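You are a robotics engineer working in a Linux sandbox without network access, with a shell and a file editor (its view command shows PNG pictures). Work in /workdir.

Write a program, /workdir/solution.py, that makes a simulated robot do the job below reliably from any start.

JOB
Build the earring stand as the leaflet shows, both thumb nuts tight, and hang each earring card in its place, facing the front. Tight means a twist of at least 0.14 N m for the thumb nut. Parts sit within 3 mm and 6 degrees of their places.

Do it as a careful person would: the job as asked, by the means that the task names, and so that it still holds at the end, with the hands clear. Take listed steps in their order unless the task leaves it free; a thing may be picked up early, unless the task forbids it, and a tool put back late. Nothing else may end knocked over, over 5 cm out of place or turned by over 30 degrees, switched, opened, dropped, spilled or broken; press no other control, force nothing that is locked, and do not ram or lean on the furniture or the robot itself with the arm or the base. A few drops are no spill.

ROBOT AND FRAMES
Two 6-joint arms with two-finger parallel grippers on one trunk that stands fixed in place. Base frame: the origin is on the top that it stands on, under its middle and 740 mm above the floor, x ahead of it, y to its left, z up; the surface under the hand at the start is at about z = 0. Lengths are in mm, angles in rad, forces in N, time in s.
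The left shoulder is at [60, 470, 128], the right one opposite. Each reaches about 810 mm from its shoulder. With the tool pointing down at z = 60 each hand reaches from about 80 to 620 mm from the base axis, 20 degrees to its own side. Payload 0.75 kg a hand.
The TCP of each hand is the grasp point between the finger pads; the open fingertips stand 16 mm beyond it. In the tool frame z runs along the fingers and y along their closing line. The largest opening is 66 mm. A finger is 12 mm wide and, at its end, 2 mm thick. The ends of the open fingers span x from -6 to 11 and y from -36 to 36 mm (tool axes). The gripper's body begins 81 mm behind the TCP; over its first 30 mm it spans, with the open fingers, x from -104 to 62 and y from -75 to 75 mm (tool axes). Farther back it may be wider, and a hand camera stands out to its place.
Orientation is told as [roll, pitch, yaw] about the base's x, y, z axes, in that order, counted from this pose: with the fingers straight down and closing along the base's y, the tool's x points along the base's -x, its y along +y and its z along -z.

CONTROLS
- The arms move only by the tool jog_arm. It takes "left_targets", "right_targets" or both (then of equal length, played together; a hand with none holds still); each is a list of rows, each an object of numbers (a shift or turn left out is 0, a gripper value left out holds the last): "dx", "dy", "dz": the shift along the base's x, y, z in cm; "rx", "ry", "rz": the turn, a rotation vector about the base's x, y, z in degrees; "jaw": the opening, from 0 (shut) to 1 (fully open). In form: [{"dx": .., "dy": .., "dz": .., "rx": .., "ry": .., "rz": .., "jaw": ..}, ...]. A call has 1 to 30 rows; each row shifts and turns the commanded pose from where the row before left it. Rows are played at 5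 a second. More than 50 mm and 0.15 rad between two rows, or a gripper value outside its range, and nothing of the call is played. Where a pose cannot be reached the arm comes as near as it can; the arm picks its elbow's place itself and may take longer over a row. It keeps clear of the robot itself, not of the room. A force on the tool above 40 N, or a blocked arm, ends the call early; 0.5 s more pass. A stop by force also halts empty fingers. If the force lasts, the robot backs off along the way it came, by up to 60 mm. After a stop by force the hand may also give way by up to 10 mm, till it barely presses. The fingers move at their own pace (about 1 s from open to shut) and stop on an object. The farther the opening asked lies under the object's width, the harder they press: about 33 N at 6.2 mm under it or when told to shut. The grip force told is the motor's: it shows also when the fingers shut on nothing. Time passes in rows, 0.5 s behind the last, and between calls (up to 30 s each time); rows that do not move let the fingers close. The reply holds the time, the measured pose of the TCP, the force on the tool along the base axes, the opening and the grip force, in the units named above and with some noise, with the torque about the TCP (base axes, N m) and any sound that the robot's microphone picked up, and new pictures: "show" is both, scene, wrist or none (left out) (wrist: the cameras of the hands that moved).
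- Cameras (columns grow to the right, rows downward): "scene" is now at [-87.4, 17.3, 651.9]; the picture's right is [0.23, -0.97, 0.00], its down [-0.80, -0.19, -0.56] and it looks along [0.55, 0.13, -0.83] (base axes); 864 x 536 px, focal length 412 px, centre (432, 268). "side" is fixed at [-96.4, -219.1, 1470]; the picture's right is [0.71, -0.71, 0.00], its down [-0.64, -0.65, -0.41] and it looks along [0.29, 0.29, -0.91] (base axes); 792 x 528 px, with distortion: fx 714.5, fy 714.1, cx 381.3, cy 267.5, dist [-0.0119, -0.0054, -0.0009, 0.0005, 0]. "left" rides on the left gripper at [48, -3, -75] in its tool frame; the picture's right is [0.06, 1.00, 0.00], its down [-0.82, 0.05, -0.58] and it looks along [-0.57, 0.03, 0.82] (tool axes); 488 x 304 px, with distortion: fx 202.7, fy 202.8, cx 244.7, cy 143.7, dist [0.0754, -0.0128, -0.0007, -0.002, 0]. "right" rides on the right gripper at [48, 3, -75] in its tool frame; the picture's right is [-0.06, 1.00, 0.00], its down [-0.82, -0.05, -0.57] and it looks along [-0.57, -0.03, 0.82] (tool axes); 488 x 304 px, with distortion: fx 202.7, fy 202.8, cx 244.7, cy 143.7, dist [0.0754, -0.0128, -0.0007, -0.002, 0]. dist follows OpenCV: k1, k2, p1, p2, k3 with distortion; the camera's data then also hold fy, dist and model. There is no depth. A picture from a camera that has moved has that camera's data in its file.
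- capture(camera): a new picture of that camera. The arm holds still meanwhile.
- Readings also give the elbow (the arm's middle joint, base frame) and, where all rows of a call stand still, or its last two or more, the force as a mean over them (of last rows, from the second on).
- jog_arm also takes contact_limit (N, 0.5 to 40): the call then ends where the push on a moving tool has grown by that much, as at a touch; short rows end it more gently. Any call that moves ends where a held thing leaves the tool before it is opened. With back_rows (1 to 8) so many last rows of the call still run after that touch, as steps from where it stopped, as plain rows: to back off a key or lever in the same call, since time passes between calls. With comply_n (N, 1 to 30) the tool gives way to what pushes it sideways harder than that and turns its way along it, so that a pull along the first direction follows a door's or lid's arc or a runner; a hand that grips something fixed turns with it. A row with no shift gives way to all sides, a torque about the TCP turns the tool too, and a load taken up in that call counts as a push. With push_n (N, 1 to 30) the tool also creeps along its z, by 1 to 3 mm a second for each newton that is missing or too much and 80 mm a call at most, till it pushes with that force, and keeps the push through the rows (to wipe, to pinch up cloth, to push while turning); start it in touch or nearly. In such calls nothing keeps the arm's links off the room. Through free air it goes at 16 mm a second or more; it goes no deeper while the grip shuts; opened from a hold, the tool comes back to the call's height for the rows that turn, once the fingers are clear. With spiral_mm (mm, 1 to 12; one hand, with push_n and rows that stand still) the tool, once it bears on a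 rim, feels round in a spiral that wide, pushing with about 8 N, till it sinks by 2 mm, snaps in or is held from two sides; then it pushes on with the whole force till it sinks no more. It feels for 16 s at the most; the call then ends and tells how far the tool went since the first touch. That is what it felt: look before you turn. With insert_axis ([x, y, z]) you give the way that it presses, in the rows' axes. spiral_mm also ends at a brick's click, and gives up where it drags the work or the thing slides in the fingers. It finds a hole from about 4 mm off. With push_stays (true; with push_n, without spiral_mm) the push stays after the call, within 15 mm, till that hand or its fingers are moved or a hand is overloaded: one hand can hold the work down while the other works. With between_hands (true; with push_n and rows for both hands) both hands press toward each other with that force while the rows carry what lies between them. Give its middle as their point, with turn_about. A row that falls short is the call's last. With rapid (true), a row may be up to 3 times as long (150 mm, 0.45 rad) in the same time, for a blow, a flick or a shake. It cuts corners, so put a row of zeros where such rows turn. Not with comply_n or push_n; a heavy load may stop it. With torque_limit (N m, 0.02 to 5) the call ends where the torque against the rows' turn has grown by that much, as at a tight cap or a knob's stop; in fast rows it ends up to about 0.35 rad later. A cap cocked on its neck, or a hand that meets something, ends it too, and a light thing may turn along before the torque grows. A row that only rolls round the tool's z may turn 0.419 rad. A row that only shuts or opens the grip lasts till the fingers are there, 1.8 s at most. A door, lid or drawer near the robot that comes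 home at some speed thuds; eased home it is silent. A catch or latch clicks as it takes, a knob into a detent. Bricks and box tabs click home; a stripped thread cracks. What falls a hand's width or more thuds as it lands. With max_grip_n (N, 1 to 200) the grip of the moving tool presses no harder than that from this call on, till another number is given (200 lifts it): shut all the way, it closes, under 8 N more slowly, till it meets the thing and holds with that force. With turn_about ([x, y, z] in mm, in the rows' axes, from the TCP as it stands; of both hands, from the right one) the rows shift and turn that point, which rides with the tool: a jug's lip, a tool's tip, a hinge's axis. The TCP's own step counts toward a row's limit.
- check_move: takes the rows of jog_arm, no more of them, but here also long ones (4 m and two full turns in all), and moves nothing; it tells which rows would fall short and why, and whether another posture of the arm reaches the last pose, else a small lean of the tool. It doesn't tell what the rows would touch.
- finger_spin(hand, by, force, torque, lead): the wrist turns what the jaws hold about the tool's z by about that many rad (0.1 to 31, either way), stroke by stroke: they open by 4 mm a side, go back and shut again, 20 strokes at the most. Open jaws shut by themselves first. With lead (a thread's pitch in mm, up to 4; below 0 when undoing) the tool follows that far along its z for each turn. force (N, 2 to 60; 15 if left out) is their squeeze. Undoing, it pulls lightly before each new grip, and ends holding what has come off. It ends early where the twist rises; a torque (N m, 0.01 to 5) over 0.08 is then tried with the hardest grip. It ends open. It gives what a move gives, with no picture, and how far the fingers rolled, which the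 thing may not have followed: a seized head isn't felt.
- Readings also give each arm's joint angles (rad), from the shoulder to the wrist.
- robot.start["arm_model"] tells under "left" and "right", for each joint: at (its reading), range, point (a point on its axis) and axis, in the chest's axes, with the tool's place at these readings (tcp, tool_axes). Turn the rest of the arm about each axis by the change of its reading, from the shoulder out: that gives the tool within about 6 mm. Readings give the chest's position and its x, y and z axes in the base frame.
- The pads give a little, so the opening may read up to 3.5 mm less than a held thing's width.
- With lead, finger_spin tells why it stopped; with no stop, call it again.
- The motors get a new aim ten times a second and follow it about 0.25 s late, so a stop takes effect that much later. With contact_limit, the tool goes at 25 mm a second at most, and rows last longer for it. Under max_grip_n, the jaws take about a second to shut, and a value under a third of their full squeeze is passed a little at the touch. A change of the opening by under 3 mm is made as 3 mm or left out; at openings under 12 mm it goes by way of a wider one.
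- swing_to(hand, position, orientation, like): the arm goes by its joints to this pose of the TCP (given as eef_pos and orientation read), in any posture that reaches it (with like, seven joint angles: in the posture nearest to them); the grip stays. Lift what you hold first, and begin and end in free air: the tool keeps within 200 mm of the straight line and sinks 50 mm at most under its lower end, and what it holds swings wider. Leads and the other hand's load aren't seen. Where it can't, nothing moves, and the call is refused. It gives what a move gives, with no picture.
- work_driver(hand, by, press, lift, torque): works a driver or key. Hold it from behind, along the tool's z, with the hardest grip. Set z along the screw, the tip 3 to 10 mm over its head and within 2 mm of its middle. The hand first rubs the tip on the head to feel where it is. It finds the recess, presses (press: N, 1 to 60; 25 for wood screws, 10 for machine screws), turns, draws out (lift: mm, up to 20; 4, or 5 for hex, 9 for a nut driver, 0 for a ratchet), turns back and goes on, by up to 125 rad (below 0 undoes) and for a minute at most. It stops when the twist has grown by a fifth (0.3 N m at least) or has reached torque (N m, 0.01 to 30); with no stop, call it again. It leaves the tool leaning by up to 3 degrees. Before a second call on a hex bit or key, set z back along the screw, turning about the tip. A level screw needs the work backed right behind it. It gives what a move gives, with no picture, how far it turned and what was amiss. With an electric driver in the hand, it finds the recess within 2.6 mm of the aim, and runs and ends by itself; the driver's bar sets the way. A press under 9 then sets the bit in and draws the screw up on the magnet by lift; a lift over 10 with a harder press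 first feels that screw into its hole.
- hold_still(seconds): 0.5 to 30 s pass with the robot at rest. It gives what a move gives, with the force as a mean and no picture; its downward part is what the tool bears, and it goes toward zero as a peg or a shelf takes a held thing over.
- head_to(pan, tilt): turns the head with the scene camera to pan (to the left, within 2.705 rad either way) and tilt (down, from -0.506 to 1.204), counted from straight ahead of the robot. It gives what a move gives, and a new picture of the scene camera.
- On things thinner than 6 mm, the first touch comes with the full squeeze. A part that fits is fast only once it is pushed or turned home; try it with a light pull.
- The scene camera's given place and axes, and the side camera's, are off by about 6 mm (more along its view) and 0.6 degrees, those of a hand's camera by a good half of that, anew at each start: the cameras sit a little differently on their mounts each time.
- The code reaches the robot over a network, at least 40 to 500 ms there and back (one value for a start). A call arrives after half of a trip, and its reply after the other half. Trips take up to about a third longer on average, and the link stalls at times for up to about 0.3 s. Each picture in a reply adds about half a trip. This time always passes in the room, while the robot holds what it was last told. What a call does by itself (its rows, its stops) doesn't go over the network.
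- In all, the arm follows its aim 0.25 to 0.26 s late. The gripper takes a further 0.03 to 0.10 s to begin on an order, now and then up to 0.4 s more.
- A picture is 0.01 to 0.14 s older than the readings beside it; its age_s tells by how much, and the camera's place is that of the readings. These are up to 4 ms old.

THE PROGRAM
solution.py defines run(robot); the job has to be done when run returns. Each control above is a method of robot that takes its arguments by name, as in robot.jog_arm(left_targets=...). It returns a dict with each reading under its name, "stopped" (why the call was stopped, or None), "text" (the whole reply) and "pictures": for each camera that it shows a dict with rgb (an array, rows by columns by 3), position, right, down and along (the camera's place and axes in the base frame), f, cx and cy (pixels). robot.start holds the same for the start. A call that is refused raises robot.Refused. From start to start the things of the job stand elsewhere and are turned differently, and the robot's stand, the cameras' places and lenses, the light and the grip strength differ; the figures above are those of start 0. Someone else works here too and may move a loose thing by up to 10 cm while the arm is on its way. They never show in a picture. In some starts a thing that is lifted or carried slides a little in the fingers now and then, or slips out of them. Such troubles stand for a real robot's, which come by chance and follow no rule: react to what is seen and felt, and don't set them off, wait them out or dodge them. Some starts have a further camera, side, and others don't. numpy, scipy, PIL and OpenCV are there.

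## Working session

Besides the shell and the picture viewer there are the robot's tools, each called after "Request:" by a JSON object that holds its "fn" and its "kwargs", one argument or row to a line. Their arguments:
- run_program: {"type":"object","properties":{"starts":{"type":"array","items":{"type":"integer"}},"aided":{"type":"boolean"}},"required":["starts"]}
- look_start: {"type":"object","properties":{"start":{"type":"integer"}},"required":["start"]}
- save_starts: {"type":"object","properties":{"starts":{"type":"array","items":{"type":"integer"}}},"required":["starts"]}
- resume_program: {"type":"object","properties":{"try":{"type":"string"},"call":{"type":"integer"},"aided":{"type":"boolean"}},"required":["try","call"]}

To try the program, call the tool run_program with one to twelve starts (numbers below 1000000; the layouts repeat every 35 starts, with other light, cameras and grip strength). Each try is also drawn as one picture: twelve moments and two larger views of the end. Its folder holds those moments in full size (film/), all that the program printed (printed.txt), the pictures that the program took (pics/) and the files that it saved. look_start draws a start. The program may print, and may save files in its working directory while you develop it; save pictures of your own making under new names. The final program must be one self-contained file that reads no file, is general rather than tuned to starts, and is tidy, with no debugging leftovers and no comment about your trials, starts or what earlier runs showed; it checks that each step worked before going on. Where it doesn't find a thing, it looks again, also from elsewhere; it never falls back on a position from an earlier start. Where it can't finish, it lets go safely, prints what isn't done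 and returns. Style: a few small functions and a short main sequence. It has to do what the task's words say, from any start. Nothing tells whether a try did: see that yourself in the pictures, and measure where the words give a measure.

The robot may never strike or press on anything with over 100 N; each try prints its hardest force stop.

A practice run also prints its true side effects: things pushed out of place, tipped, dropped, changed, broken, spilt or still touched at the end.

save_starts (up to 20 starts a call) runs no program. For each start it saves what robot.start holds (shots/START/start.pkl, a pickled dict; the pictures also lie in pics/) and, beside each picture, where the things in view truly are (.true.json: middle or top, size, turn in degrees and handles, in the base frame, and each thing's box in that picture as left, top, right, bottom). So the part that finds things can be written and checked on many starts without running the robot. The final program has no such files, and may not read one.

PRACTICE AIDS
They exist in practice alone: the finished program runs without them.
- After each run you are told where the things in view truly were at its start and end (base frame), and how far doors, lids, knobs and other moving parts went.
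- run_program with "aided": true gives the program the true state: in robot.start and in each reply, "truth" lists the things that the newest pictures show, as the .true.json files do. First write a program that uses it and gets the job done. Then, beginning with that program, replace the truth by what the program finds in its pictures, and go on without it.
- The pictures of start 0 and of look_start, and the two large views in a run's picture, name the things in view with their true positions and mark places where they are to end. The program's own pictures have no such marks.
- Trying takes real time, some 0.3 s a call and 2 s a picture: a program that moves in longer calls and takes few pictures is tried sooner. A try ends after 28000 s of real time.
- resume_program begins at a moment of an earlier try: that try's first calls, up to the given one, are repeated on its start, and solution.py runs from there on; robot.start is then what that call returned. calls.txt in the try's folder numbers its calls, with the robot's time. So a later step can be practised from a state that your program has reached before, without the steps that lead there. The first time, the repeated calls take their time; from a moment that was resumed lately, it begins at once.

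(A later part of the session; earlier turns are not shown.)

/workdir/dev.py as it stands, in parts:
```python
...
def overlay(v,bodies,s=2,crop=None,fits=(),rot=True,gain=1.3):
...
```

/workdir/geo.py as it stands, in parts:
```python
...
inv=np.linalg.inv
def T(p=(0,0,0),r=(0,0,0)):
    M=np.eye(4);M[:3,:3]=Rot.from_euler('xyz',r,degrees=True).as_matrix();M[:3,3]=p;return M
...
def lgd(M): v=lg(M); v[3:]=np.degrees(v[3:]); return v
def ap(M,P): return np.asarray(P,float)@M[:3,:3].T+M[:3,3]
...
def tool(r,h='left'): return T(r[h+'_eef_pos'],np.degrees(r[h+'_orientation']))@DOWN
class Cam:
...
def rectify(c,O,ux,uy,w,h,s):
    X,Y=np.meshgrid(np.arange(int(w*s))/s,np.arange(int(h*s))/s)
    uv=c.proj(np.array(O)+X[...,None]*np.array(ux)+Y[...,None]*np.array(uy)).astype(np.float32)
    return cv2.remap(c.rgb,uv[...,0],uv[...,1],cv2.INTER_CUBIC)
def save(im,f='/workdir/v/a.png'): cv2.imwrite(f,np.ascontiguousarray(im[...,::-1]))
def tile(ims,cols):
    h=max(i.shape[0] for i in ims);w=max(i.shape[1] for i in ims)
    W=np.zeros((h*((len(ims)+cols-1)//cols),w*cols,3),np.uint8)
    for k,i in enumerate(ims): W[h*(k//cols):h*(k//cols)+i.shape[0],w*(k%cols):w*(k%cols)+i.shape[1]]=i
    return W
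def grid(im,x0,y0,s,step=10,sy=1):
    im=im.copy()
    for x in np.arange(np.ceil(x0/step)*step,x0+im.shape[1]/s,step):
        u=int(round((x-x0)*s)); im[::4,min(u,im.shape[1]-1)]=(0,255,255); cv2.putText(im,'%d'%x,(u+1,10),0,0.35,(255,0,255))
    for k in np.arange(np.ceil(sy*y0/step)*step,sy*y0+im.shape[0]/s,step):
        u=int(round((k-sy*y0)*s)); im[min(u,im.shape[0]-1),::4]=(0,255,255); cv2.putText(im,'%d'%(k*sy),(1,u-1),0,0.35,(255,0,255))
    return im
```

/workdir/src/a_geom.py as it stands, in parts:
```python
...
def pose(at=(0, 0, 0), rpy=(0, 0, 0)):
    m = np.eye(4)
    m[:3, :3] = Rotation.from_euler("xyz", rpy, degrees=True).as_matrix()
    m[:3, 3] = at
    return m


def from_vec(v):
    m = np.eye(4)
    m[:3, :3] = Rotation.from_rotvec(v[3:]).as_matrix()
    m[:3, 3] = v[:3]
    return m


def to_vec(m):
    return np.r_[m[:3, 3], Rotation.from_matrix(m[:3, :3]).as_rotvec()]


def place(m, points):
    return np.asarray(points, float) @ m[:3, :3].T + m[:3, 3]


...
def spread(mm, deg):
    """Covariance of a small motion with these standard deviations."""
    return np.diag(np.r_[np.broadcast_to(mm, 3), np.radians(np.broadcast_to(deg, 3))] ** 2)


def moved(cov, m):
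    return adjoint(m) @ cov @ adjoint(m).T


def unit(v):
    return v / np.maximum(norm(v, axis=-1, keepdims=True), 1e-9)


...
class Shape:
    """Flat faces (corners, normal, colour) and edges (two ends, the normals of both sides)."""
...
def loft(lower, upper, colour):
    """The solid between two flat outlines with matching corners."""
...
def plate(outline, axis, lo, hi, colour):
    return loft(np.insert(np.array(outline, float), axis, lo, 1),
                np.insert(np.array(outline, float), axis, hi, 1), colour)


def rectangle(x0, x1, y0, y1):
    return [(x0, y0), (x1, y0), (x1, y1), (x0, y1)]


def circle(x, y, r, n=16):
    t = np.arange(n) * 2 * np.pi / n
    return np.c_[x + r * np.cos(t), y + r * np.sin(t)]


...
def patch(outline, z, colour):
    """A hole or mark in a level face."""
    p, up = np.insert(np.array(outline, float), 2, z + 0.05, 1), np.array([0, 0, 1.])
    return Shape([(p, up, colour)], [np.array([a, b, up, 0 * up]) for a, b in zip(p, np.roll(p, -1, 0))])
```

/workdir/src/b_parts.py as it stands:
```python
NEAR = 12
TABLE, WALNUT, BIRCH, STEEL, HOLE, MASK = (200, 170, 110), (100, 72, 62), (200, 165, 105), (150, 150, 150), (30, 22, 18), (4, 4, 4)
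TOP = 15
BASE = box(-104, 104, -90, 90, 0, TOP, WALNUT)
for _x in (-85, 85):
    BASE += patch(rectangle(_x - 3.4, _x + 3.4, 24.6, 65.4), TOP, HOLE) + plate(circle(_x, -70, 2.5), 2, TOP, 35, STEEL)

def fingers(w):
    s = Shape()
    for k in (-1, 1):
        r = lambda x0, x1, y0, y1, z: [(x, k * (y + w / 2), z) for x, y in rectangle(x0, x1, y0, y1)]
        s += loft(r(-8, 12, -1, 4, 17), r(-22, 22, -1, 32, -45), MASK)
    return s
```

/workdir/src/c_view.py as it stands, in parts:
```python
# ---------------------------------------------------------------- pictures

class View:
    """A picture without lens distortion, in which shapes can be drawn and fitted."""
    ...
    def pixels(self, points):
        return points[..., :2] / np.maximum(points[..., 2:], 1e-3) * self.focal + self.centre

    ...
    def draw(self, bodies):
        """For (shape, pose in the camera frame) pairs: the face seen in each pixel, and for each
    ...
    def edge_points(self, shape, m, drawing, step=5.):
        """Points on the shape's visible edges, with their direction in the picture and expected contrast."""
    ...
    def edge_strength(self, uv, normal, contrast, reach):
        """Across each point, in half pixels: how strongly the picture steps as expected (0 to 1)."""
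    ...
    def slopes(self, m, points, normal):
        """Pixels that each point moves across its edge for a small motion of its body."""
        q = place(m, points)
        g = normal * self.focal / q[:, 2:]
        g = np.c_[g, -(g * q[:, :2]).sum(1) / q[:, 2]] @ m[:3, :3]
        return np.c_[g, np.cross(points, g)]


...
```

View /workdir/v/a.png

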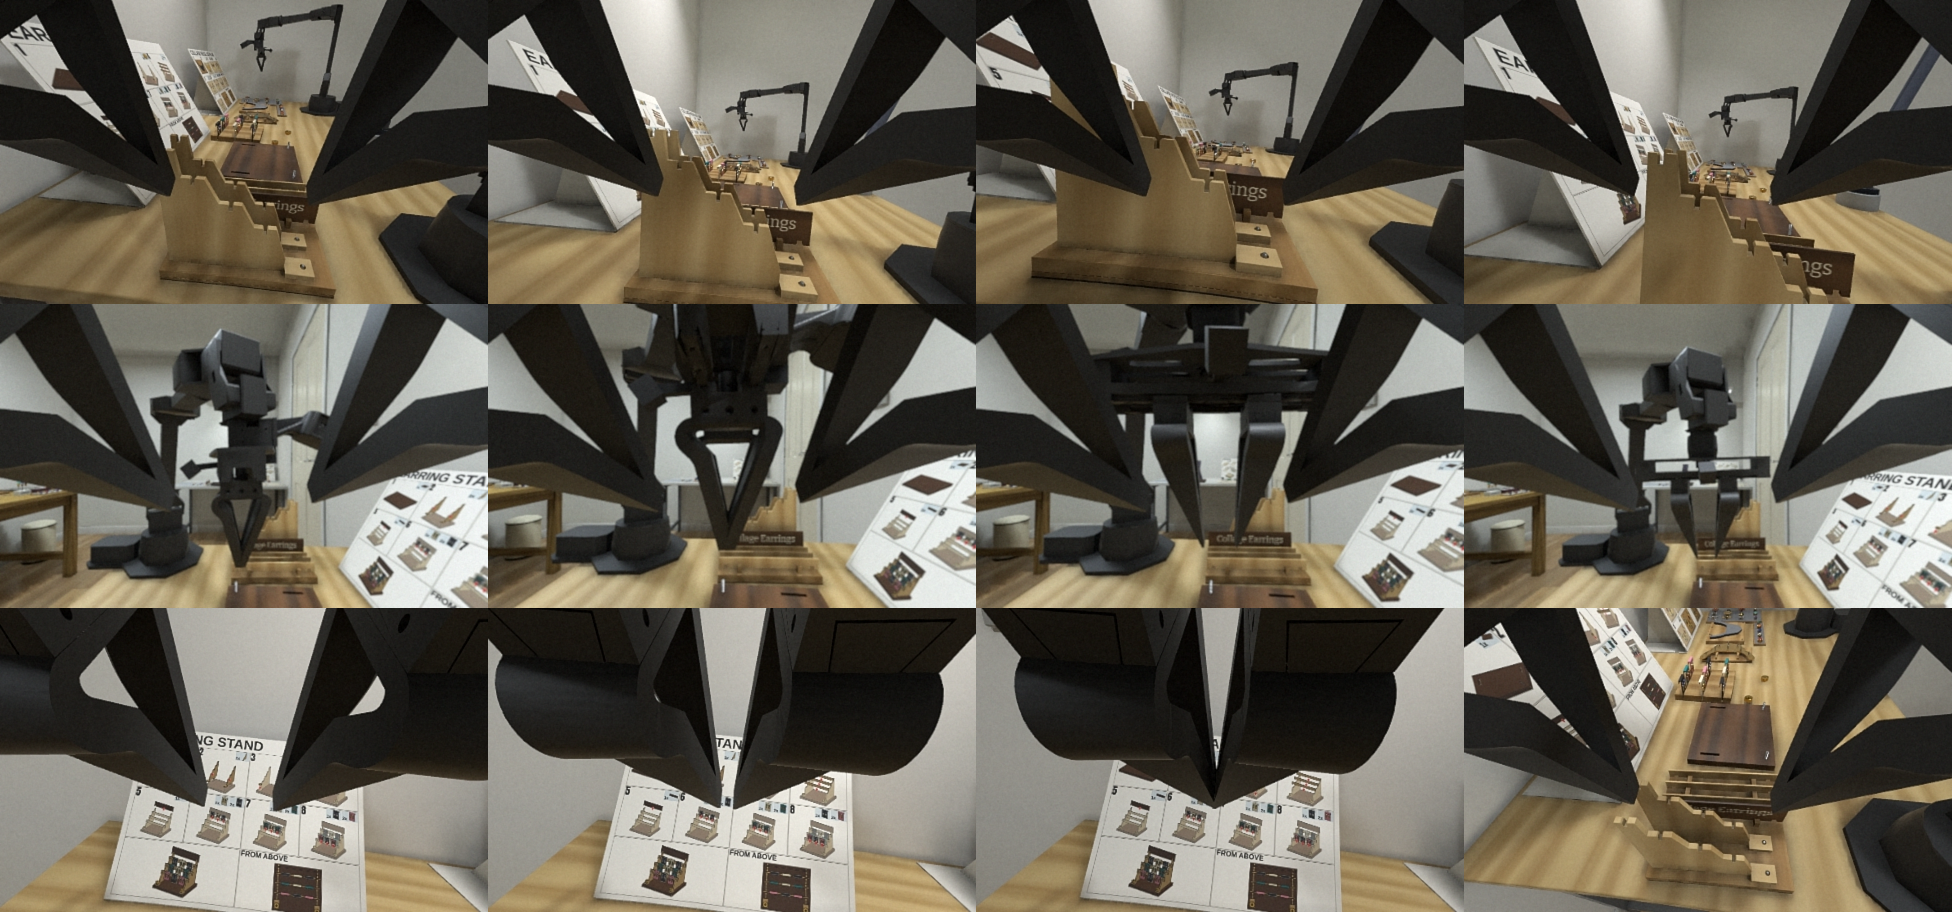

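```bash
cd /workdir; cat >> dev.py <<'E'
def locate(shape,points):
    e=np.array(shape.edges);a=e[:,0];d=e[:,1]-a
    t=np.clip(((points[:,None]-a)*d).sum(2)/np.maximum((d*d).sum(1),1e-9),0,1)
    k=norm(points[:,None]-a-t[...,None]*d,axis=2).argmin(1)
    return k,t[np.arange(len(k)),k][:,None]
def bundle(build,par,sig,items,iters=(3,2,2,1.5,1,1,.8,.8),psig=(5,2)):
    """items: list of [view,pose,others]; par dict; sig dict of free params"""
    par=dict(par);p0=dict(par);names=list(sig);n=len(names);g0=[it[1].copy() for it in items]
    for width in iters:
        sh=build(**par);E=np.array(sh.edges)
        dE=[(np.array(build(**{**par,k:par[k]+.01}).edges)-E)/.01 for k in names]
        H=np.zeros((n+6*len(items),)*2);b=np.zeros(len(H));info=[]
        for j,(v,m,oth) in enumerate(items):
            P,N,C=v.edge_points(sh,m,v.draw([(sh,m),*oth]),step=3)
            k,t=locate(sh,P);S=v.slopes(m,P,N)
            J=np.c_[np.array([((d[k,0]*(1-t)+d[k,1]*t)*S[:,:3]).sum(1) for d in dE]).T.reshape(len(P),n),S]
            st,wh=v.edge_strength(v.pixels(place(m,P)),N,C,8)
            fit=st*np.exp(-.5*(wh/width)**2);kk=fit.argmax(1);rr=np.arange(len(P));w=fit[rr,kk]/(fit[rr,kk]+.2)*4
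            idx=np.r_[:n,n+6*j:n+6*j+6];H[np.ix_(idx,idx)]+=J.T@(J*w[:,None]);b[idx]+=J.T@(w*wh[rr,kk])
            W=inv(spread(*psig));H[n+6*j:n+6*j+6,n+6*j:n+6*j+6]+=W;b[n+6*j:n+6*j+6]-=W@to_vec(inv(g0[j])@m)
            info.append((round(float(fit[rr,kk].mean()),2),round(float(np.sqrt((w*wh[rr,kk]**2).sum()/w.sum())),2)))
        for i,k in enumerate(names): H[i,i]+=1/sig[k]**2;b[i]-=(par[k]-p0[k])/sig[k]**2
        x=np.linalg.solve(H,b)
        for i,k in enumerate(names): par[k]+=x[i]
        for j,it in enumerate(items): it[1]=it[1]@from_vec(x[n+6*j:n+6*j+6])
    sd=np.sqrt(np.diag(inv(H)))
    print(' '.join('%s=%.2f(%.2f)'%(k,par[k],sd[i]) for i,k in enumerate(names)));print(info)
    return par
E
python3 - <<'E'
import re
s=open('/workdir/src/b_parts.py').read()
s=s[:s.index('def fingers')]+'''def fingers(w):
    s = Shape()
    for k in (-1, 1):
        r = lambda x0, x1, y0, y1, z: [(x, k * (y + w / 2), z) for x, y in rectangle(x0, x1, y0, y1)]
        s += loft(r(-6, 8, -1, 3, 16), r(-28, 28, 0, 24, -56), MASK) + loft(r(-28, 28, 0, 24, -56), r(-24, 24, 0, 24, -80), MASK)
    return s
'''
open('/workdir/src/b_parts.py','w').write(s.replace('TOP = 15','TOP = 18'))
E
cat > cal1.py <<'E'
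from dev import *
L=pickle.load(open('runs/004_start0/log.pkl','rb'));L2=pickle.load(open('runs/005_start0/log.pkl','rb'))
B=pose((346,212,0),(0,0,-90))
def build(top=18,hx=104,hy=90,sx=85,sw=3.4,s0=24.6,s1=65.4,px=85,py=-70,pr=2.5,pz=35,bot=0,e=0):
    s=box(-hx-e,hx+e,-hy-e,hy+e,bot,top,WALNUT)
    for k in(-1,1): s+=patch(rectangle(k*sx-sw,k*sx+sw,s0,s1),top,HOLE)+plate(circle(k*px,py,pr),2,top,pz,STEEL)
    return s
items=[];rs=[]
for r in [L[i] for i in (0,1,2,3,6,7,10,11)]+L2[8:23]:
    v=View(r['pictures']['left']);Tl=tool(r)
    Bc=Tl@pose((0,0,0),(0,0,-3.3))@inv(Tl)@v.pose
    F=(fingers(r['left_grip_width']),inv(v.pose)@Tl)
    f=Fit(v,BASE,inv(Bc)@B,moved(spread(6,2.5),inv(B)@Tl),[F])
    items.append([v,f.pose,[F]]);rs.append(r)
par=bundle(build,dict(top=18,hx=104,hy=90,sx=85,sw=3.4,s0=24.6,s1=65.4,px=85,py=-70,pr=2.5,pz=35,bot=0,e=0),dict(bot=3,sx=1,sw=1,s0=1,s1=1,px=1,py=1,pr=1,pz=3,e=.3))
pickle.dump([(r,it[1]) for r,it in zip(rs,items)],open('basefits.pkl','wb'))
sh=build(**par)
save(tile([overlay(items[i][0],[(sh,items[i][1])]+items[i][2],s=4,crop=c) for i,c in [(3,(140,150,300,280)),(4,(160,150,320,280)),(7,(100,200,260,304))]],3))
E
python3 cal1.py
```

```text
Traceback (most recent call last):
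  File "/workdir/cal1.py", line 15, in <module>
    par=bundle(build,dict(top=18,hx=104,hy=90,sx=85,sw=3.4,s0=24.6,s1=65.4,px=85,py=-70,pr=2.5,pz=35,bot=0,e=0),dict(bot=3,sx=1,sw=1,s0=1,s1=1,px=1,py=1,pr=1,pz=3,e=.3))
TypeError: bundle() missing 1 required positional argument: 'items'
```

View /workdir/v/a.png

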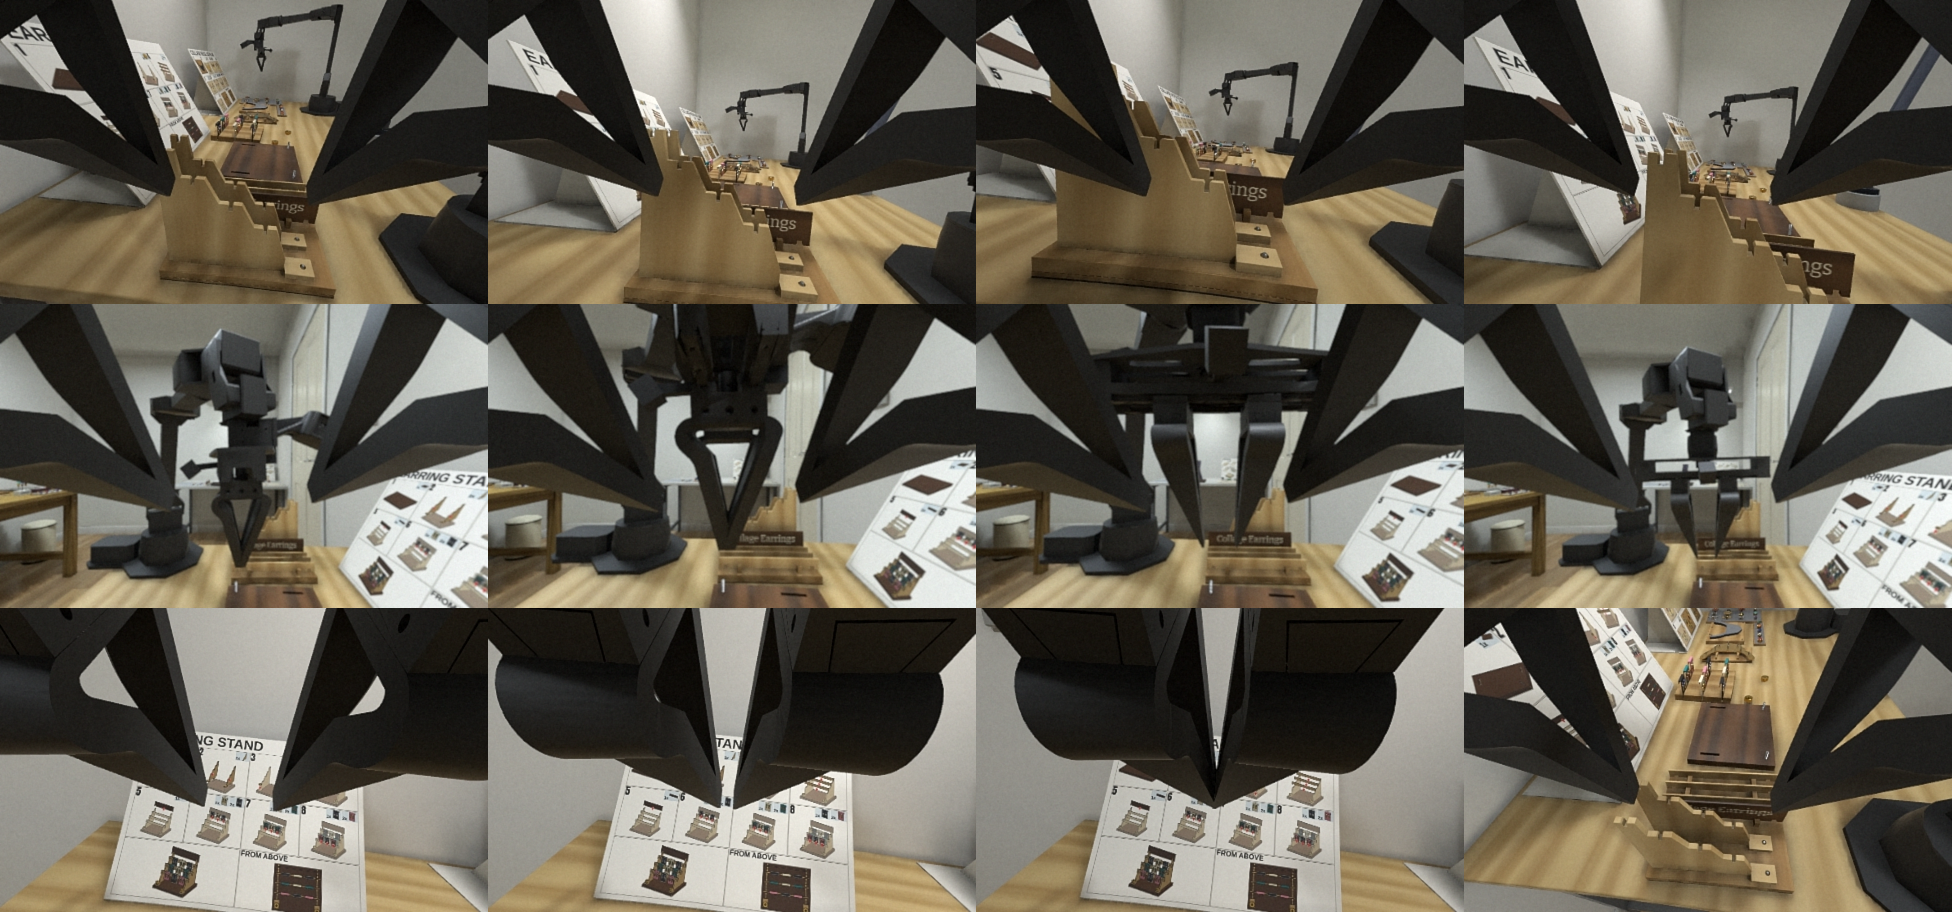

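```bash
cd /workdir; sed -i 's/pz=3,e=.3))/pz=3,e=.3),items)/' cal1.py; python3 cal1.py
```

```text
bot=-1.33(0.28) sx=84.81(0.16) sw=3.43(0.03) s0=23.33(0.11) s1=64.31(0.17) px=85.09(0.17) py=-72.10(0.16) pr=2.61(0.02) pz=34.31(0.14) e=-0.11(0.19)
[(0.83, 0.35), (0.89, 0.26), (0.93, 0.21), (0.92, 0.24), (0.85, 0.28), (0.9, 0.29), (0.81, 0.5), (0.86, 0.27), (0.9, 0.17), (0.93, 0.18), (0.94, 0.23), (0.91, 0.22), (0.94, 0.17), (0.85, 0.32), (0.88, 0.23), (0.88, 0.22), (0.93, 0.24), (0.93, 0.17), (0.9, 0.22), (0.9, 0.22), (0.88, 0.23), (0.89, 0.2), (0.92, 0.19)]
```

```bash
cd /workdir; cat > cal2.py <<'E'
from dev import *
from scipy.optimize import least_squares
D=pickle.load(open('basefits.pkl','rb'))
st=pickle.load(open('shots/0/start.pkl','rb'));am=st['arm_model']['left']
J=[0,1,3,4,5,6]
def axes(r):
    M=pose(r['chest position']);out=[]
    for j in J:
        a=unit(np.array(am['axis'][j]));p=np.array(am['point'][j])
        out.append((place(M,p),M[:3,:3]@a))
        R=from_vec(np.r_[0,0,0,a*(r['left_joint angles'][j]-am['at'][j])]);R[:3,3]=p-R[:3,:3]@p;M=M@R
    t=np.eye(4);t[:3,:3]=np.array(am['tool_axes']).T;t[:3,3]=am['tcp']
    return out,M@t
def true_tool(r,dq):
    ax,_=axes(r);M=np.eye(4)
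    for (p,a),d in zip(ax,dq):
        R=from_vec(np.r_[0,0,0,a*d]);R[:3,3]=p-R[:3,:3]@p;M=M@R
    return M@tool(r)
def grav(r):
    ax,t=axes(r);ms=[((ax[1][0]+ax[2][0])/2,0.8,1),((ax[2][0]+ax[4][0])/2,0.7,2),(place(t,(0,0,-120)),0.8,5)]
    return np.array([sum(np.cross(c-p,[0,0,-9.8e-3*m])@a for c,m,k in ms if j<=k) for j,(p,a) in enumerate(ax)])
if __name__=='__main__':
    print([np.round(lgd(inv(axes(r)[1])@tool(r)),1).tolist() for r,m in D[:3]])
    for mode in (0,1,2):
        def res(x,full=False):
            B=pose((346+x[0],212+x[1],1),(0,0,-90+x[2]));out=[]
            for r,m in D:
                v=Cam(r['pictures']['left']);mount=inv(tool(r))@v.M
                g=grav(r)
                dq=x[3:9]+(mode>0)*x[15:21]*g+(mode>1)*x[21:27]*np.tanh(g/.03)
                Tt=true_tool(r,np.radians(dq))@from_vec(np.r_[x[9:12],np.radians(x[12:15])])
                e=lgd(inv(Tt)@B@inv(m)@inv(mount));out.append(e)
            if full: return np.array(out)
            return np.r_[(np.array(out)/[1,1,1,.3,.3,.15]).ravel(),x[:3]/.3,x[3:9]/3,x[9:12]/3,x[12:15]/.4,x[15:]/2]
        s=least_squares(res,np.zeros(27),loss='soft_l1');e=res(s.x,True)
        print(mode,'B',s.x[:3],'off',s.x[3:9],'mount',s.x[9:15],'\n  flex',s.x[15:21],'back',s.x[21:],'rms',e.std(0))
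    for (r,m),ee in zip(D,e): print(ee,np.array(r['left_joint angles'])[J],grav(r)[1:5])
E
python3 cal2.py
```

```text
[[0.5, -0.2, -0.2, 0.0, 0.0, 0.0], [-0.3, -0.1, 0.0, 0.1, 0.0, -0.0], [-0.1, -0.2, 0.4, 0.0, 0.0, -0.0]]
0 B [ 3.56 -0.3  -0.6 ] off [ 1.03 -1.09  0.95 -0.14 -3.47  3.78] mount [ 1.   -1.51 -2.31  0.34  0.37 -0.04] 
  flex [0. 0. 0. 0. 0. 0.] back [0. 0. 0. 0. 0. 0.] rms [1.05 1.49 1.24 0.53 0.25 0.12]
1 B [ 0.61 -0.23 -0.69] off [ 1.33 -2.26  2.36 -0.15 -3.52  3.98] mount [ 1.08 -1.64 -2.    0.38  0.36 -0.04] 
  flex [-0.    0.15 -0.29  0.8   0.06 -0.  ] back [0. 0. 0. 0. 0. 0.] rms [1.2  1.64 0.83 0.6  0.26 0.13]
2 B [ 0.55 -0.23 -0.69] off [ 1.33 -1.6   1.7  -0.15 -3.53  3.98] mount [ 1.08 -1.67 -2.04  0.39  0.36 -0.04] 
  flex [ 0.    0.15 -0.29  0.08  0.39 -0.  ] back [ 0.   -0.66  0.7   0.1  -0.06 -0.06] rms [1.21 1.62 0.84 0.61 0.26 0.13]
[-0.85  0.07  0.05  0.16  0.33  0.14] [ 0.82 -0.03  1.61 -0.    1.57  0.82] [ 4.34  3.38  0.   -0.01]
[ 0.   -1.47  0.41  0.23  0.17 -0.1 ] [0.73 0.13 1.69 0.16 1.52 0.72] [ 4.98  3.17 -0.1  -0.12]
[-0.35  0.57  0.92  0.65  0.02  0.07] [0.63 0.34 1.62 0.25 1.55 0.59] [ 5.81  2.92 -0.14 -0.22]
[-0.12 -1.1   0.46 -0.36 -0.49  0.05] [ 0.66 -0.04  2.23 -0.    0.96  0.66] [ 3.63  2.76  0.   -0.  ]
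[ 0.01 -2.1   1.72 -0.23 -0.26 -0.04] [ 0.97  0.29  1.75 -0.    1.12  0.97] [ 5.67  3.01  0.   -0.01]
[ 0.86  3.01 -0.05  2.19 -0.48  0.11] [ 1.06  0.4   1.35 -0.    1.4   1.06] [ 6.53  3.32  0.   -0.01]
[ 0.44  2.19 -0.45  0.61 -0.02  0.11] [ 0.95  0.36  1.21 -0.01  1.6   0.94] [ 6.39  3.36  0.   -0.02]
[-4.29 -0.85 -0.41 -0.58  0.71 -0.2 ] [ 0.45 -0.01  1.97 -0.02  1.21  2.02] [ 4.16  3.13  0.01 -0.01]
[-0.5  -0.01  0.77 -0.18  0.15 -0.34] [0.62 0.31 1.41 0.14 1.64 0.62] [ 5.96  3.21 -0.09 -0.14]
[ 0.41 -1.61 -0.73 -0.51 -0.06 -0.01] [ 0.89 -0.07  1.85 -0.14  1.27  0.93] [4.09 3.37 0.08 0.06]
[ 1.16 -3.61 -1.73 -0.96 -0.17  0.15] [ 1.1  -0.16  2.11 -0.46  1.04  1.3 ] [3.44 3.26 0.22 0.06]
[-0.01 -0.52  0.04 -0.26 -0.03 -0.08] [ 0.85  0.1   1.68 -0.11  1.38  1.65] [ 4.98  3.29  0.06 -0.01]
[-0.85  0.98 -0.49  0.18  0.22  0.03] [0.71 0.09 1.7  0.05 1.33 2.26] [ 4.93  3.31 -0.03  0.01]
[-1.78  2.4   1.48  0.09  0.28 -0.24] [ 0.94  0.47  1.21 -0.22  1.78  2.49] [ 6.68  3.18  0.13 -0.19]
[ 0.99 -0.45  0.42 -0.21 -0.26 -0.15] [ 0.88  0.12  1.58 -0.1   1.48  1.67] [ 5.08  3.34  0.06 -0.02]
[ 1.74  1.84  0.14  0.51 -0.2   0.17] [0.72 0.11 1.51 0.05 1.6  0.72] [ 5.04  3.33 -0.03 -0.05]
[-0.53 -0.92 -0.52 -0.23  0.24 -0.01] [ 0.72 -0.02  1.84  0.01  1.25 -0.06] [ 4.31  3.33 -0.01  0.05]
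[ 0.42  0.58 -0.02  0.13 -0.02  0.04] [ 0.75  0.14  1.62 -0.04  1.45 -0.8 ] [ 5.15  3.27  0.03 -0.05]
[-0.18  0.26 -0.15  0.17 -0.04  0.02] [ 0.7   0.13  1.65  0.01  1.4  -1.66] [ 5.12  3.29 -0.01 -0.02]
[-1.22  0.44 -0.33  0.28  0.26  0.04] [ 0.76  0.09  1.7  -0.06  1.34 -2.36] [4.93 3.31 0.03 0.01]
[ 0.94 -2.96 -0.14 -0.7   0.01 -0.04] [ 0.44  0.18  1.53  0.26  1.55 -1.94] [ 5.37  3.27 -0.16 -0.08]
[ 1.08  0.99 -2.12  0.07 -0.05 -0.05] [ 0.42 -0.12  1.85  0.26  1.34 -1.21] [ 3.81  3.39 -0.16  0.04]
[-0.    0.56  0.13  0.19  0.04  0.05] [ 0.73  0.1   1.44  0.    1.69 -0.06] [ 4.98  3.32 -0.   -0.06]
```

```bash
cd /workdir; cat > cal0.py <<'E'
from cal2 import *
def campose(r):
    g=grav(r);dq=np.array([1.33,-2.26,2.36,-0.15,-3.52,3.98])+np.array([0,.15,-.29,.8,.06,0])*g
    Tt=true_tool(r,np.radians(dq))@from_vec(np.r_[1.08,-1.64,-2,np.radians([.38,.36,-.04])])
    return Tt@inv(tool(r))@Cam(r['pictures']['left']).M
L1=pickle.load(open('runs/004_start0/log.pkl','rb'));L2=pickle.load(open('runs/005_start0/log.pkl','rb'))
E
python3 - <<'E'
from cal0 import *
S=pose((361,518,0),(0,0,-87.5))
ims=[]
for i in (26,27):
    c=Cam(L2[i]['pictures']['left']);c.M=campose(L2[i])
    ims.append(grid(np.clip(rectify(c,place(S,(-3,-100,175)),S[:3,1],-S[:3,2],200,180,4.8)*1.4,0,255).astype(np.uint8),-100,175,4.8,10,-1))
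save(tile(ims,2))
E
```

```text
(no output)
```

View /workdir/v/a.png

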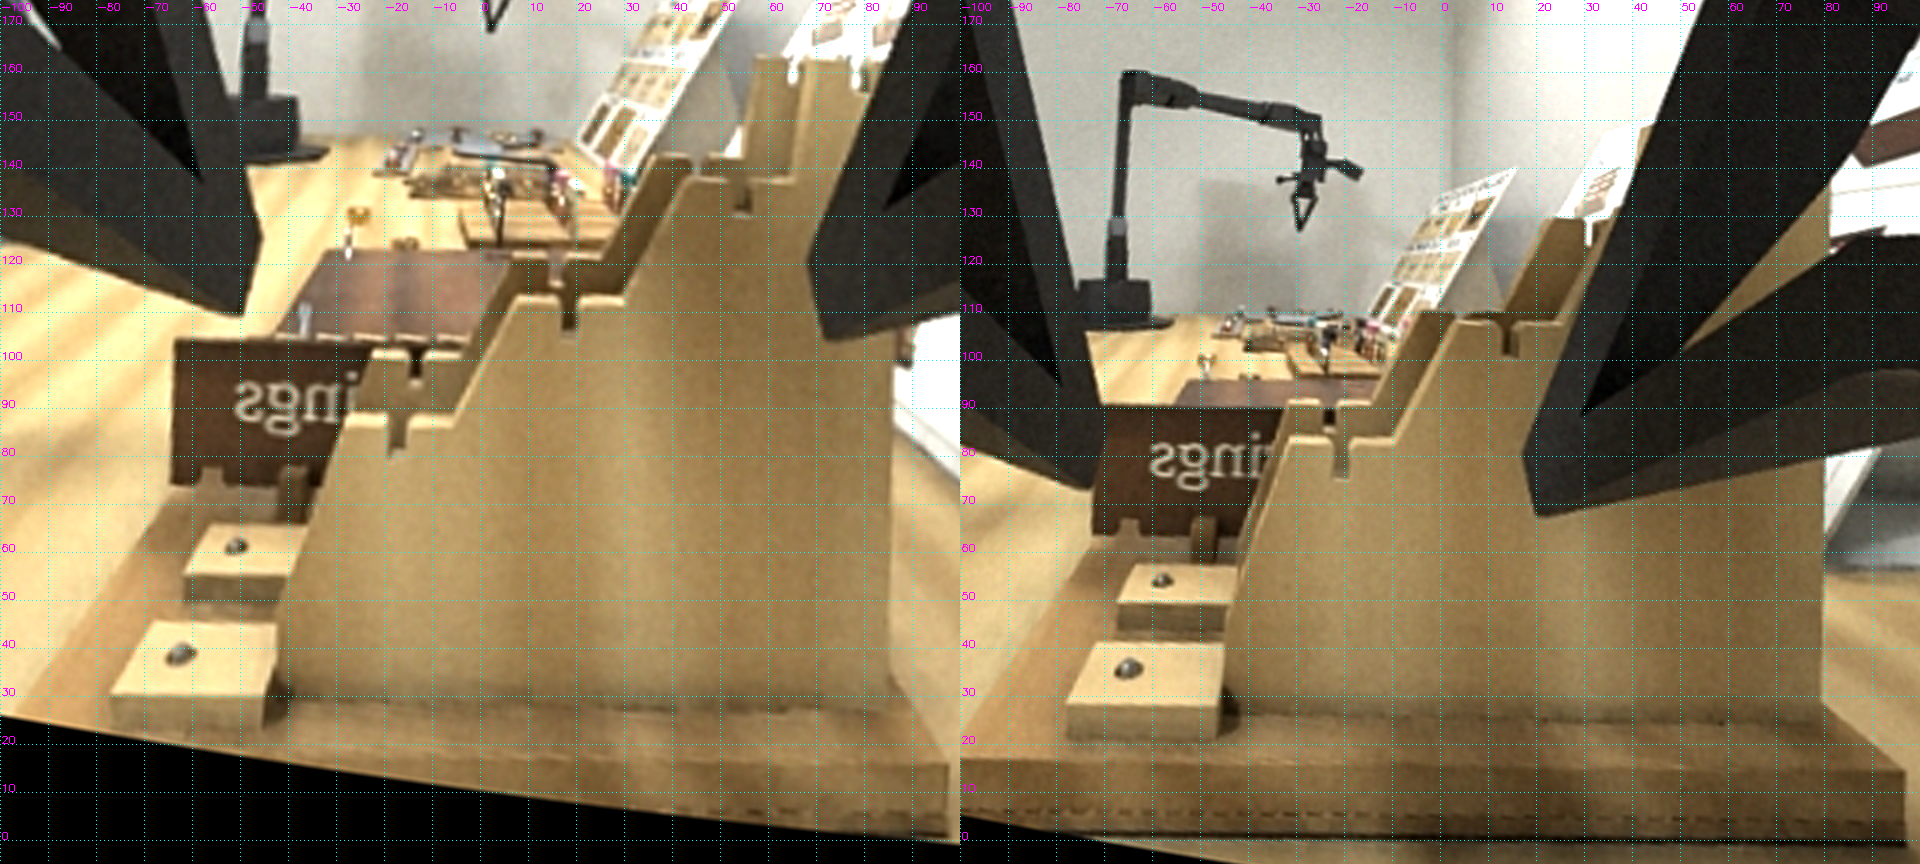

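```bash
cd /workdir; python3 - <<'E'
import json,numpy as np
from geo import *
A=[];C=[]
for s in range(35):
    t=json.load(open(f'/workdir/shots/{s}/pics/000_scene.true.json'))['things']
    M=inv(T(t[2]['centre'][:2]+[0],(0,0,t[2]['yaw'])))
    A.append([ap(M,x['centre']) for x in t[1:7]])
    M=inv(T(t[7]['centre'][:2]+[0],(0,0,t[7]['yaw'])))
    C.append([ap(M,x['centre']) for x in t[7:]])
print(np.mean(A,0),np.std(A,0).max(),np.mean(C,0),np.std(C,0).max())
E
python3 - <<'E'
from cal0 import *
S=pose((363,478,0),(0,0,-87))
ims=[]
for r,z in ((L1[14],20),(L2[24],20),(L1[12],20),(L2[25],20)):
    c=Cam(r['pictures']['left']);c.M=campose(r)
    ims.append(grid(np.clip(rectify(c,place(S,(-90,130,z)),S[:3,0],-S[:3,1],240,260,2)*1.4,0,255).astype(np.uint8),-90,130,2,20,-1))
save(tile(ims,4))
E
```

```text
[[-40.04   0.02  84.  ]
 [ -0.    -0.    84.  ]
 [113.96  -7.99  32.  ]
 [ 87.89  -7.85  32.  ]
 [ 61.88  -7.96  32.  ]
 [ 35.96  -7.98  45.  ]] 0.8420662586234419 [[ -0.     0.    31.  ]
 [-56.02 -56.04  31.  ]
 [ 56.09  56.    31.  ]
 [ 56.   -55.96  31.  ]
 [-55.97  -0.05  31.  ]
 [  0.09  55.98  31.  ]
 [ 56.05  -0.02  31.  ]
 [  0.01 -56.08  31.  ]
 [-55.89  56.06  31.  ]] 0.5457164537872612
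```

View /workdir/v/a.png

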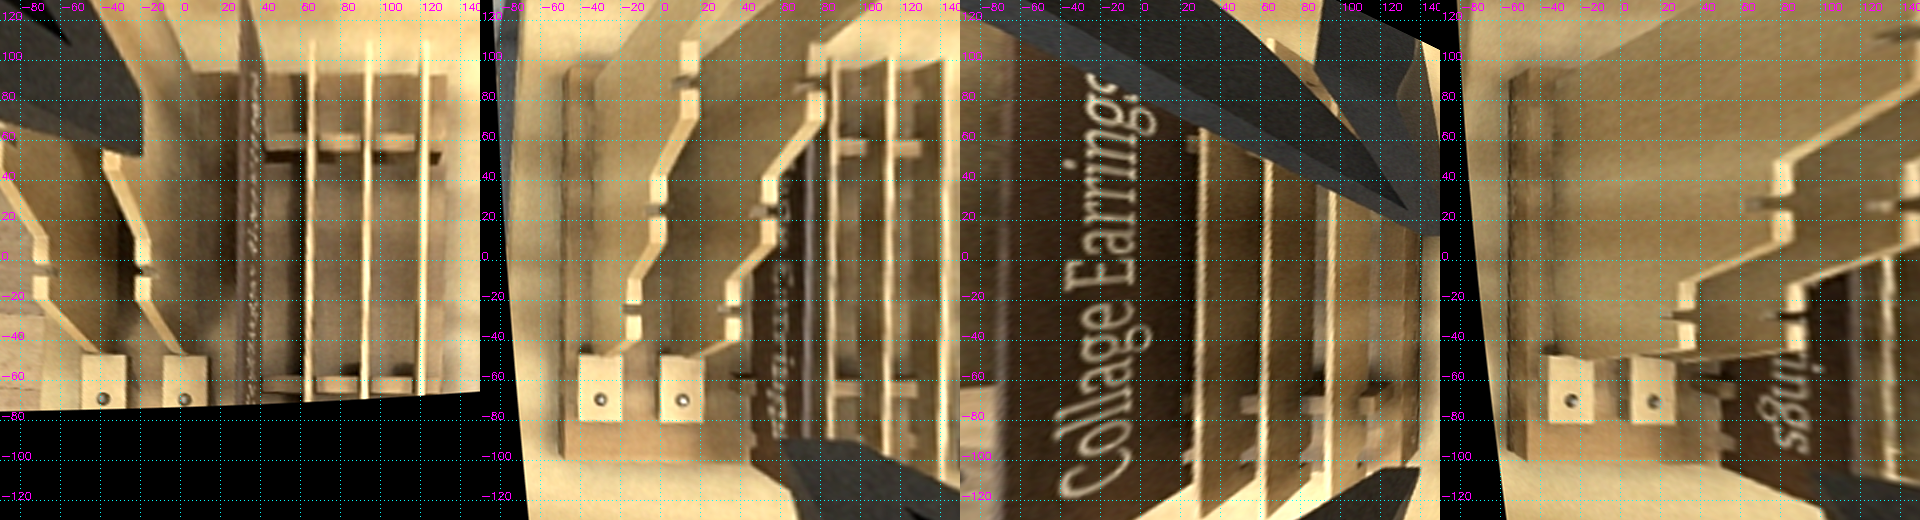

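```bash
cd /workdir; cat > cal3.py <<'E'
from cal0 import *
def side(hy=-73,f1=-51,fh=8,fw=11,th=3,y0=-51,n0=-24,dn=36,z0=60,dz=26,a=12,b=12,nw=1.9,nd=8,ch=1,ts=74,zt=138,p0=62,p1=68,back=85,tb=85,**k):
    o=[(y0,0)]
    def notch(y,z): return [(y-nw-ch,z),(y-nw,z-ch),(y-nw,z-nd),(y+nw,z-nd),(y+nw,z-ch),(y+nw+ch,z)]
    for i in range(3):
        y,z=n0+i*dn,z0+i*dz
        o+=[(y-a,z)]+notch(y,z)+[(y+(b if i<2 else p0-n0-2*dn),z)]
    o+=[(p1,zt)]+notch(ts,zt)+[(tb,zt),(back,0)]
    return plate(o,0,-th,th,BIRCH)+box(-fw,fw,-85,f1,0,fh,BIRCH)+patch(circle(0,hy,3),fh,HOLE)
def rail(h,col,rn=85,rw=3.4,rd=7,rc=2,**k):
    o=[(-98,0)]
    for x in(-rn,rn): o+=[(x-rw-rc,0),(x-rw,rc),(x-rw,rd),(x+rw,rd),(x+rw,rc),(x+rw+rc,0)]
    return plate(o+[(98,0),(98,h),(-98,h)],1,-1.5,1.5,col)
def build(**k):
    s=box(k['x0'],k['x1'],k['r0'],k['r1'],0,k['rt'],BIRCH)
    k['zt']=162-k['rt']
    sd=side(**k)
    for x in (-40,0): s+=sd.at(pose((x,0,k['rt'])))
    s+=rail(46,WALNUT,**k).at(pose((36,-8,22),(0,0,90)))
    for x in (62,88,114): s+=rail(20,BIRCH,**k).at(pose((x,-8,22),(0,0,90)))
    for y in (-8-k['sy'],-8+k['sy']):
        for x0,x1 in ((36-k['se'],34),(38,60),(64,86),(90,112),(116,114+k['se'])): s+=box(x0,x1,y-k['sw'],y+k['sw'],k['rt'],k['sz'],BIRCH)
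    return s
par=dict(hy=-73,f1=-51,fh=8,fw=11,th=3,y0=-49,n0=-23,dn=37,z0=62,dz=26.5,a=10.5,b=12,nw=1.9,nd=7,ch=1,ts=77,p0=64,p1=69,back=85,tb=85,rn=85,rw=3.4,rd=7,rc=2,x0=-57,x1=129,r0=-104,r1=92,rt=20,sy=58,se=9,sw=4,sz=29)
S=pose((363,478,0),(0,0,-87))
if __name__=='__main__':
  items=[]
  for r in [L1[i] for i in (3,11,12,13,14,15,16,17,18)]+L2[24:29]:
    v=View(r['pictures']['left']);Tl=tool(r)
    F=(fingers(r['left_grip_width']),inv(v.pose)@Tl)
    f=Fit(v,build(**par),inv(campose(r))@S,moved(spread(3,1),inv(S)@Tl),[F]);print(round(f.share,2),end=' ')
    items.append([v,f.pose,[F]])
  for it in range(2):
    par=bundle(build,par,{k:2 for k in par if k not in('back',)},items,iters=(4,3,2,1.5,1,1,.8))
    for q in items: q[1]=Fit(q[0],build(**par),q[1],spread(2,1),q[2]).pose
  sh=build(**par);pickle.dump((par,[q[1] for q in items]),open('rackfit.pkl','wb'))
  save(tile([overlay(items[i][0],[(sh,items[i][1])]+items[i][2],s=3,crop=c,gain=1.1) for i,c in [(11,(140,110,350,304)),(12,(50,70,330,290)),(13,(160,130,400,304)),(5,(20,0,320,304))]],2))
E
python3 cal3.py
```

```text
0.59 0.54 0.7 0.65 0.64 0.57 0.59 0.64 0.57 0.63 0.58 0.55 0.46 0.59 hy=-73.90(0.09) f1=-51.89(0.07) fh=8.14(0.05) fw=10.89(0.03) th=3.07(0.02) y0=-56.57(0.09) n0=-26.26(0.05) dn=38.24(0.03) z0=62.39(0.05) dz=27.99(0.03) a=12.23(0.05) b=12.44(0.06) nw=1.88(0.03) nd=8.08(0.08) ch=0.74(0.05) ts=76.31(0.11) p0=62.34(0.11) p1=66.27(0.12) tb=84.89(0.12) rn=85.63(0.07) rw=3.52(0.09) rd=6.35(0.10) rc=2.47(0.16) x0=-55.91(0.04) x1=128.37(0.04) r0=-107.76(0.03) r1=92.13(0.07) rt=15.72(0.04) sy=58.46(0.03) se=9.66(0.08) sw=4.07(0.03) sz=29.03(0.07)
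[(0.64, 0.47), (0.76, 0.42), (0.79, 0.49), (0.77, 0.42), (0.69, 0.45), (0.68, 0.49), (0.69, 0.46), (0.72, 0.4), (0.71, 0.45), (0.72, 0.52), (0.75, 0.49), (0.75, 0.5), (0.77, 0.47), (0.77, 0.51)]
hy=-74.24(0.09) f1=-52.21(0.08) fh=8.14(0.05) fw=10.90(0.03) th=3.05(0.02) y0=-57.76(0.10) n0=-26.30(0.05) dn=38.19(0.03) z0=62.41(0.05) dz=27.98(0.03) a=12.19(0.05) b=12.43(0.06) nw=1.87(0.03) nd=8.03(0.07) ch=0.66(0.05) ts=76.24(0.11) p0=62.22(0.11) p1=66.27(0.12) tb=84.83(0.13) rn=85.24(0.07) rw=3.60(0.08) rd=6.35(0.10) rc=2.26(0.15) x0=-55.94(0.04) x1=128.22(0.04) r0=-108.35(0.03) r1=92.02(0.07) rt=15.77(0.04) sy=58.18(0.03) se=9.78(0.08) sw=3.99(0.02) sz=29.38(0.07)
[(0.81, 0.39), (0.76, 0.43), (0.79, 0.49), (0.77, 0.41), (0.68, 0.42), (0.75, 0.41), (0.71, 0.43), (0.73, 0.39), (0.73, 0.4), (0.72, 0.52), (0.74, 0.49), (0.76, 0.48), (0.77, 0.45), (0.78, 0.51)]
```

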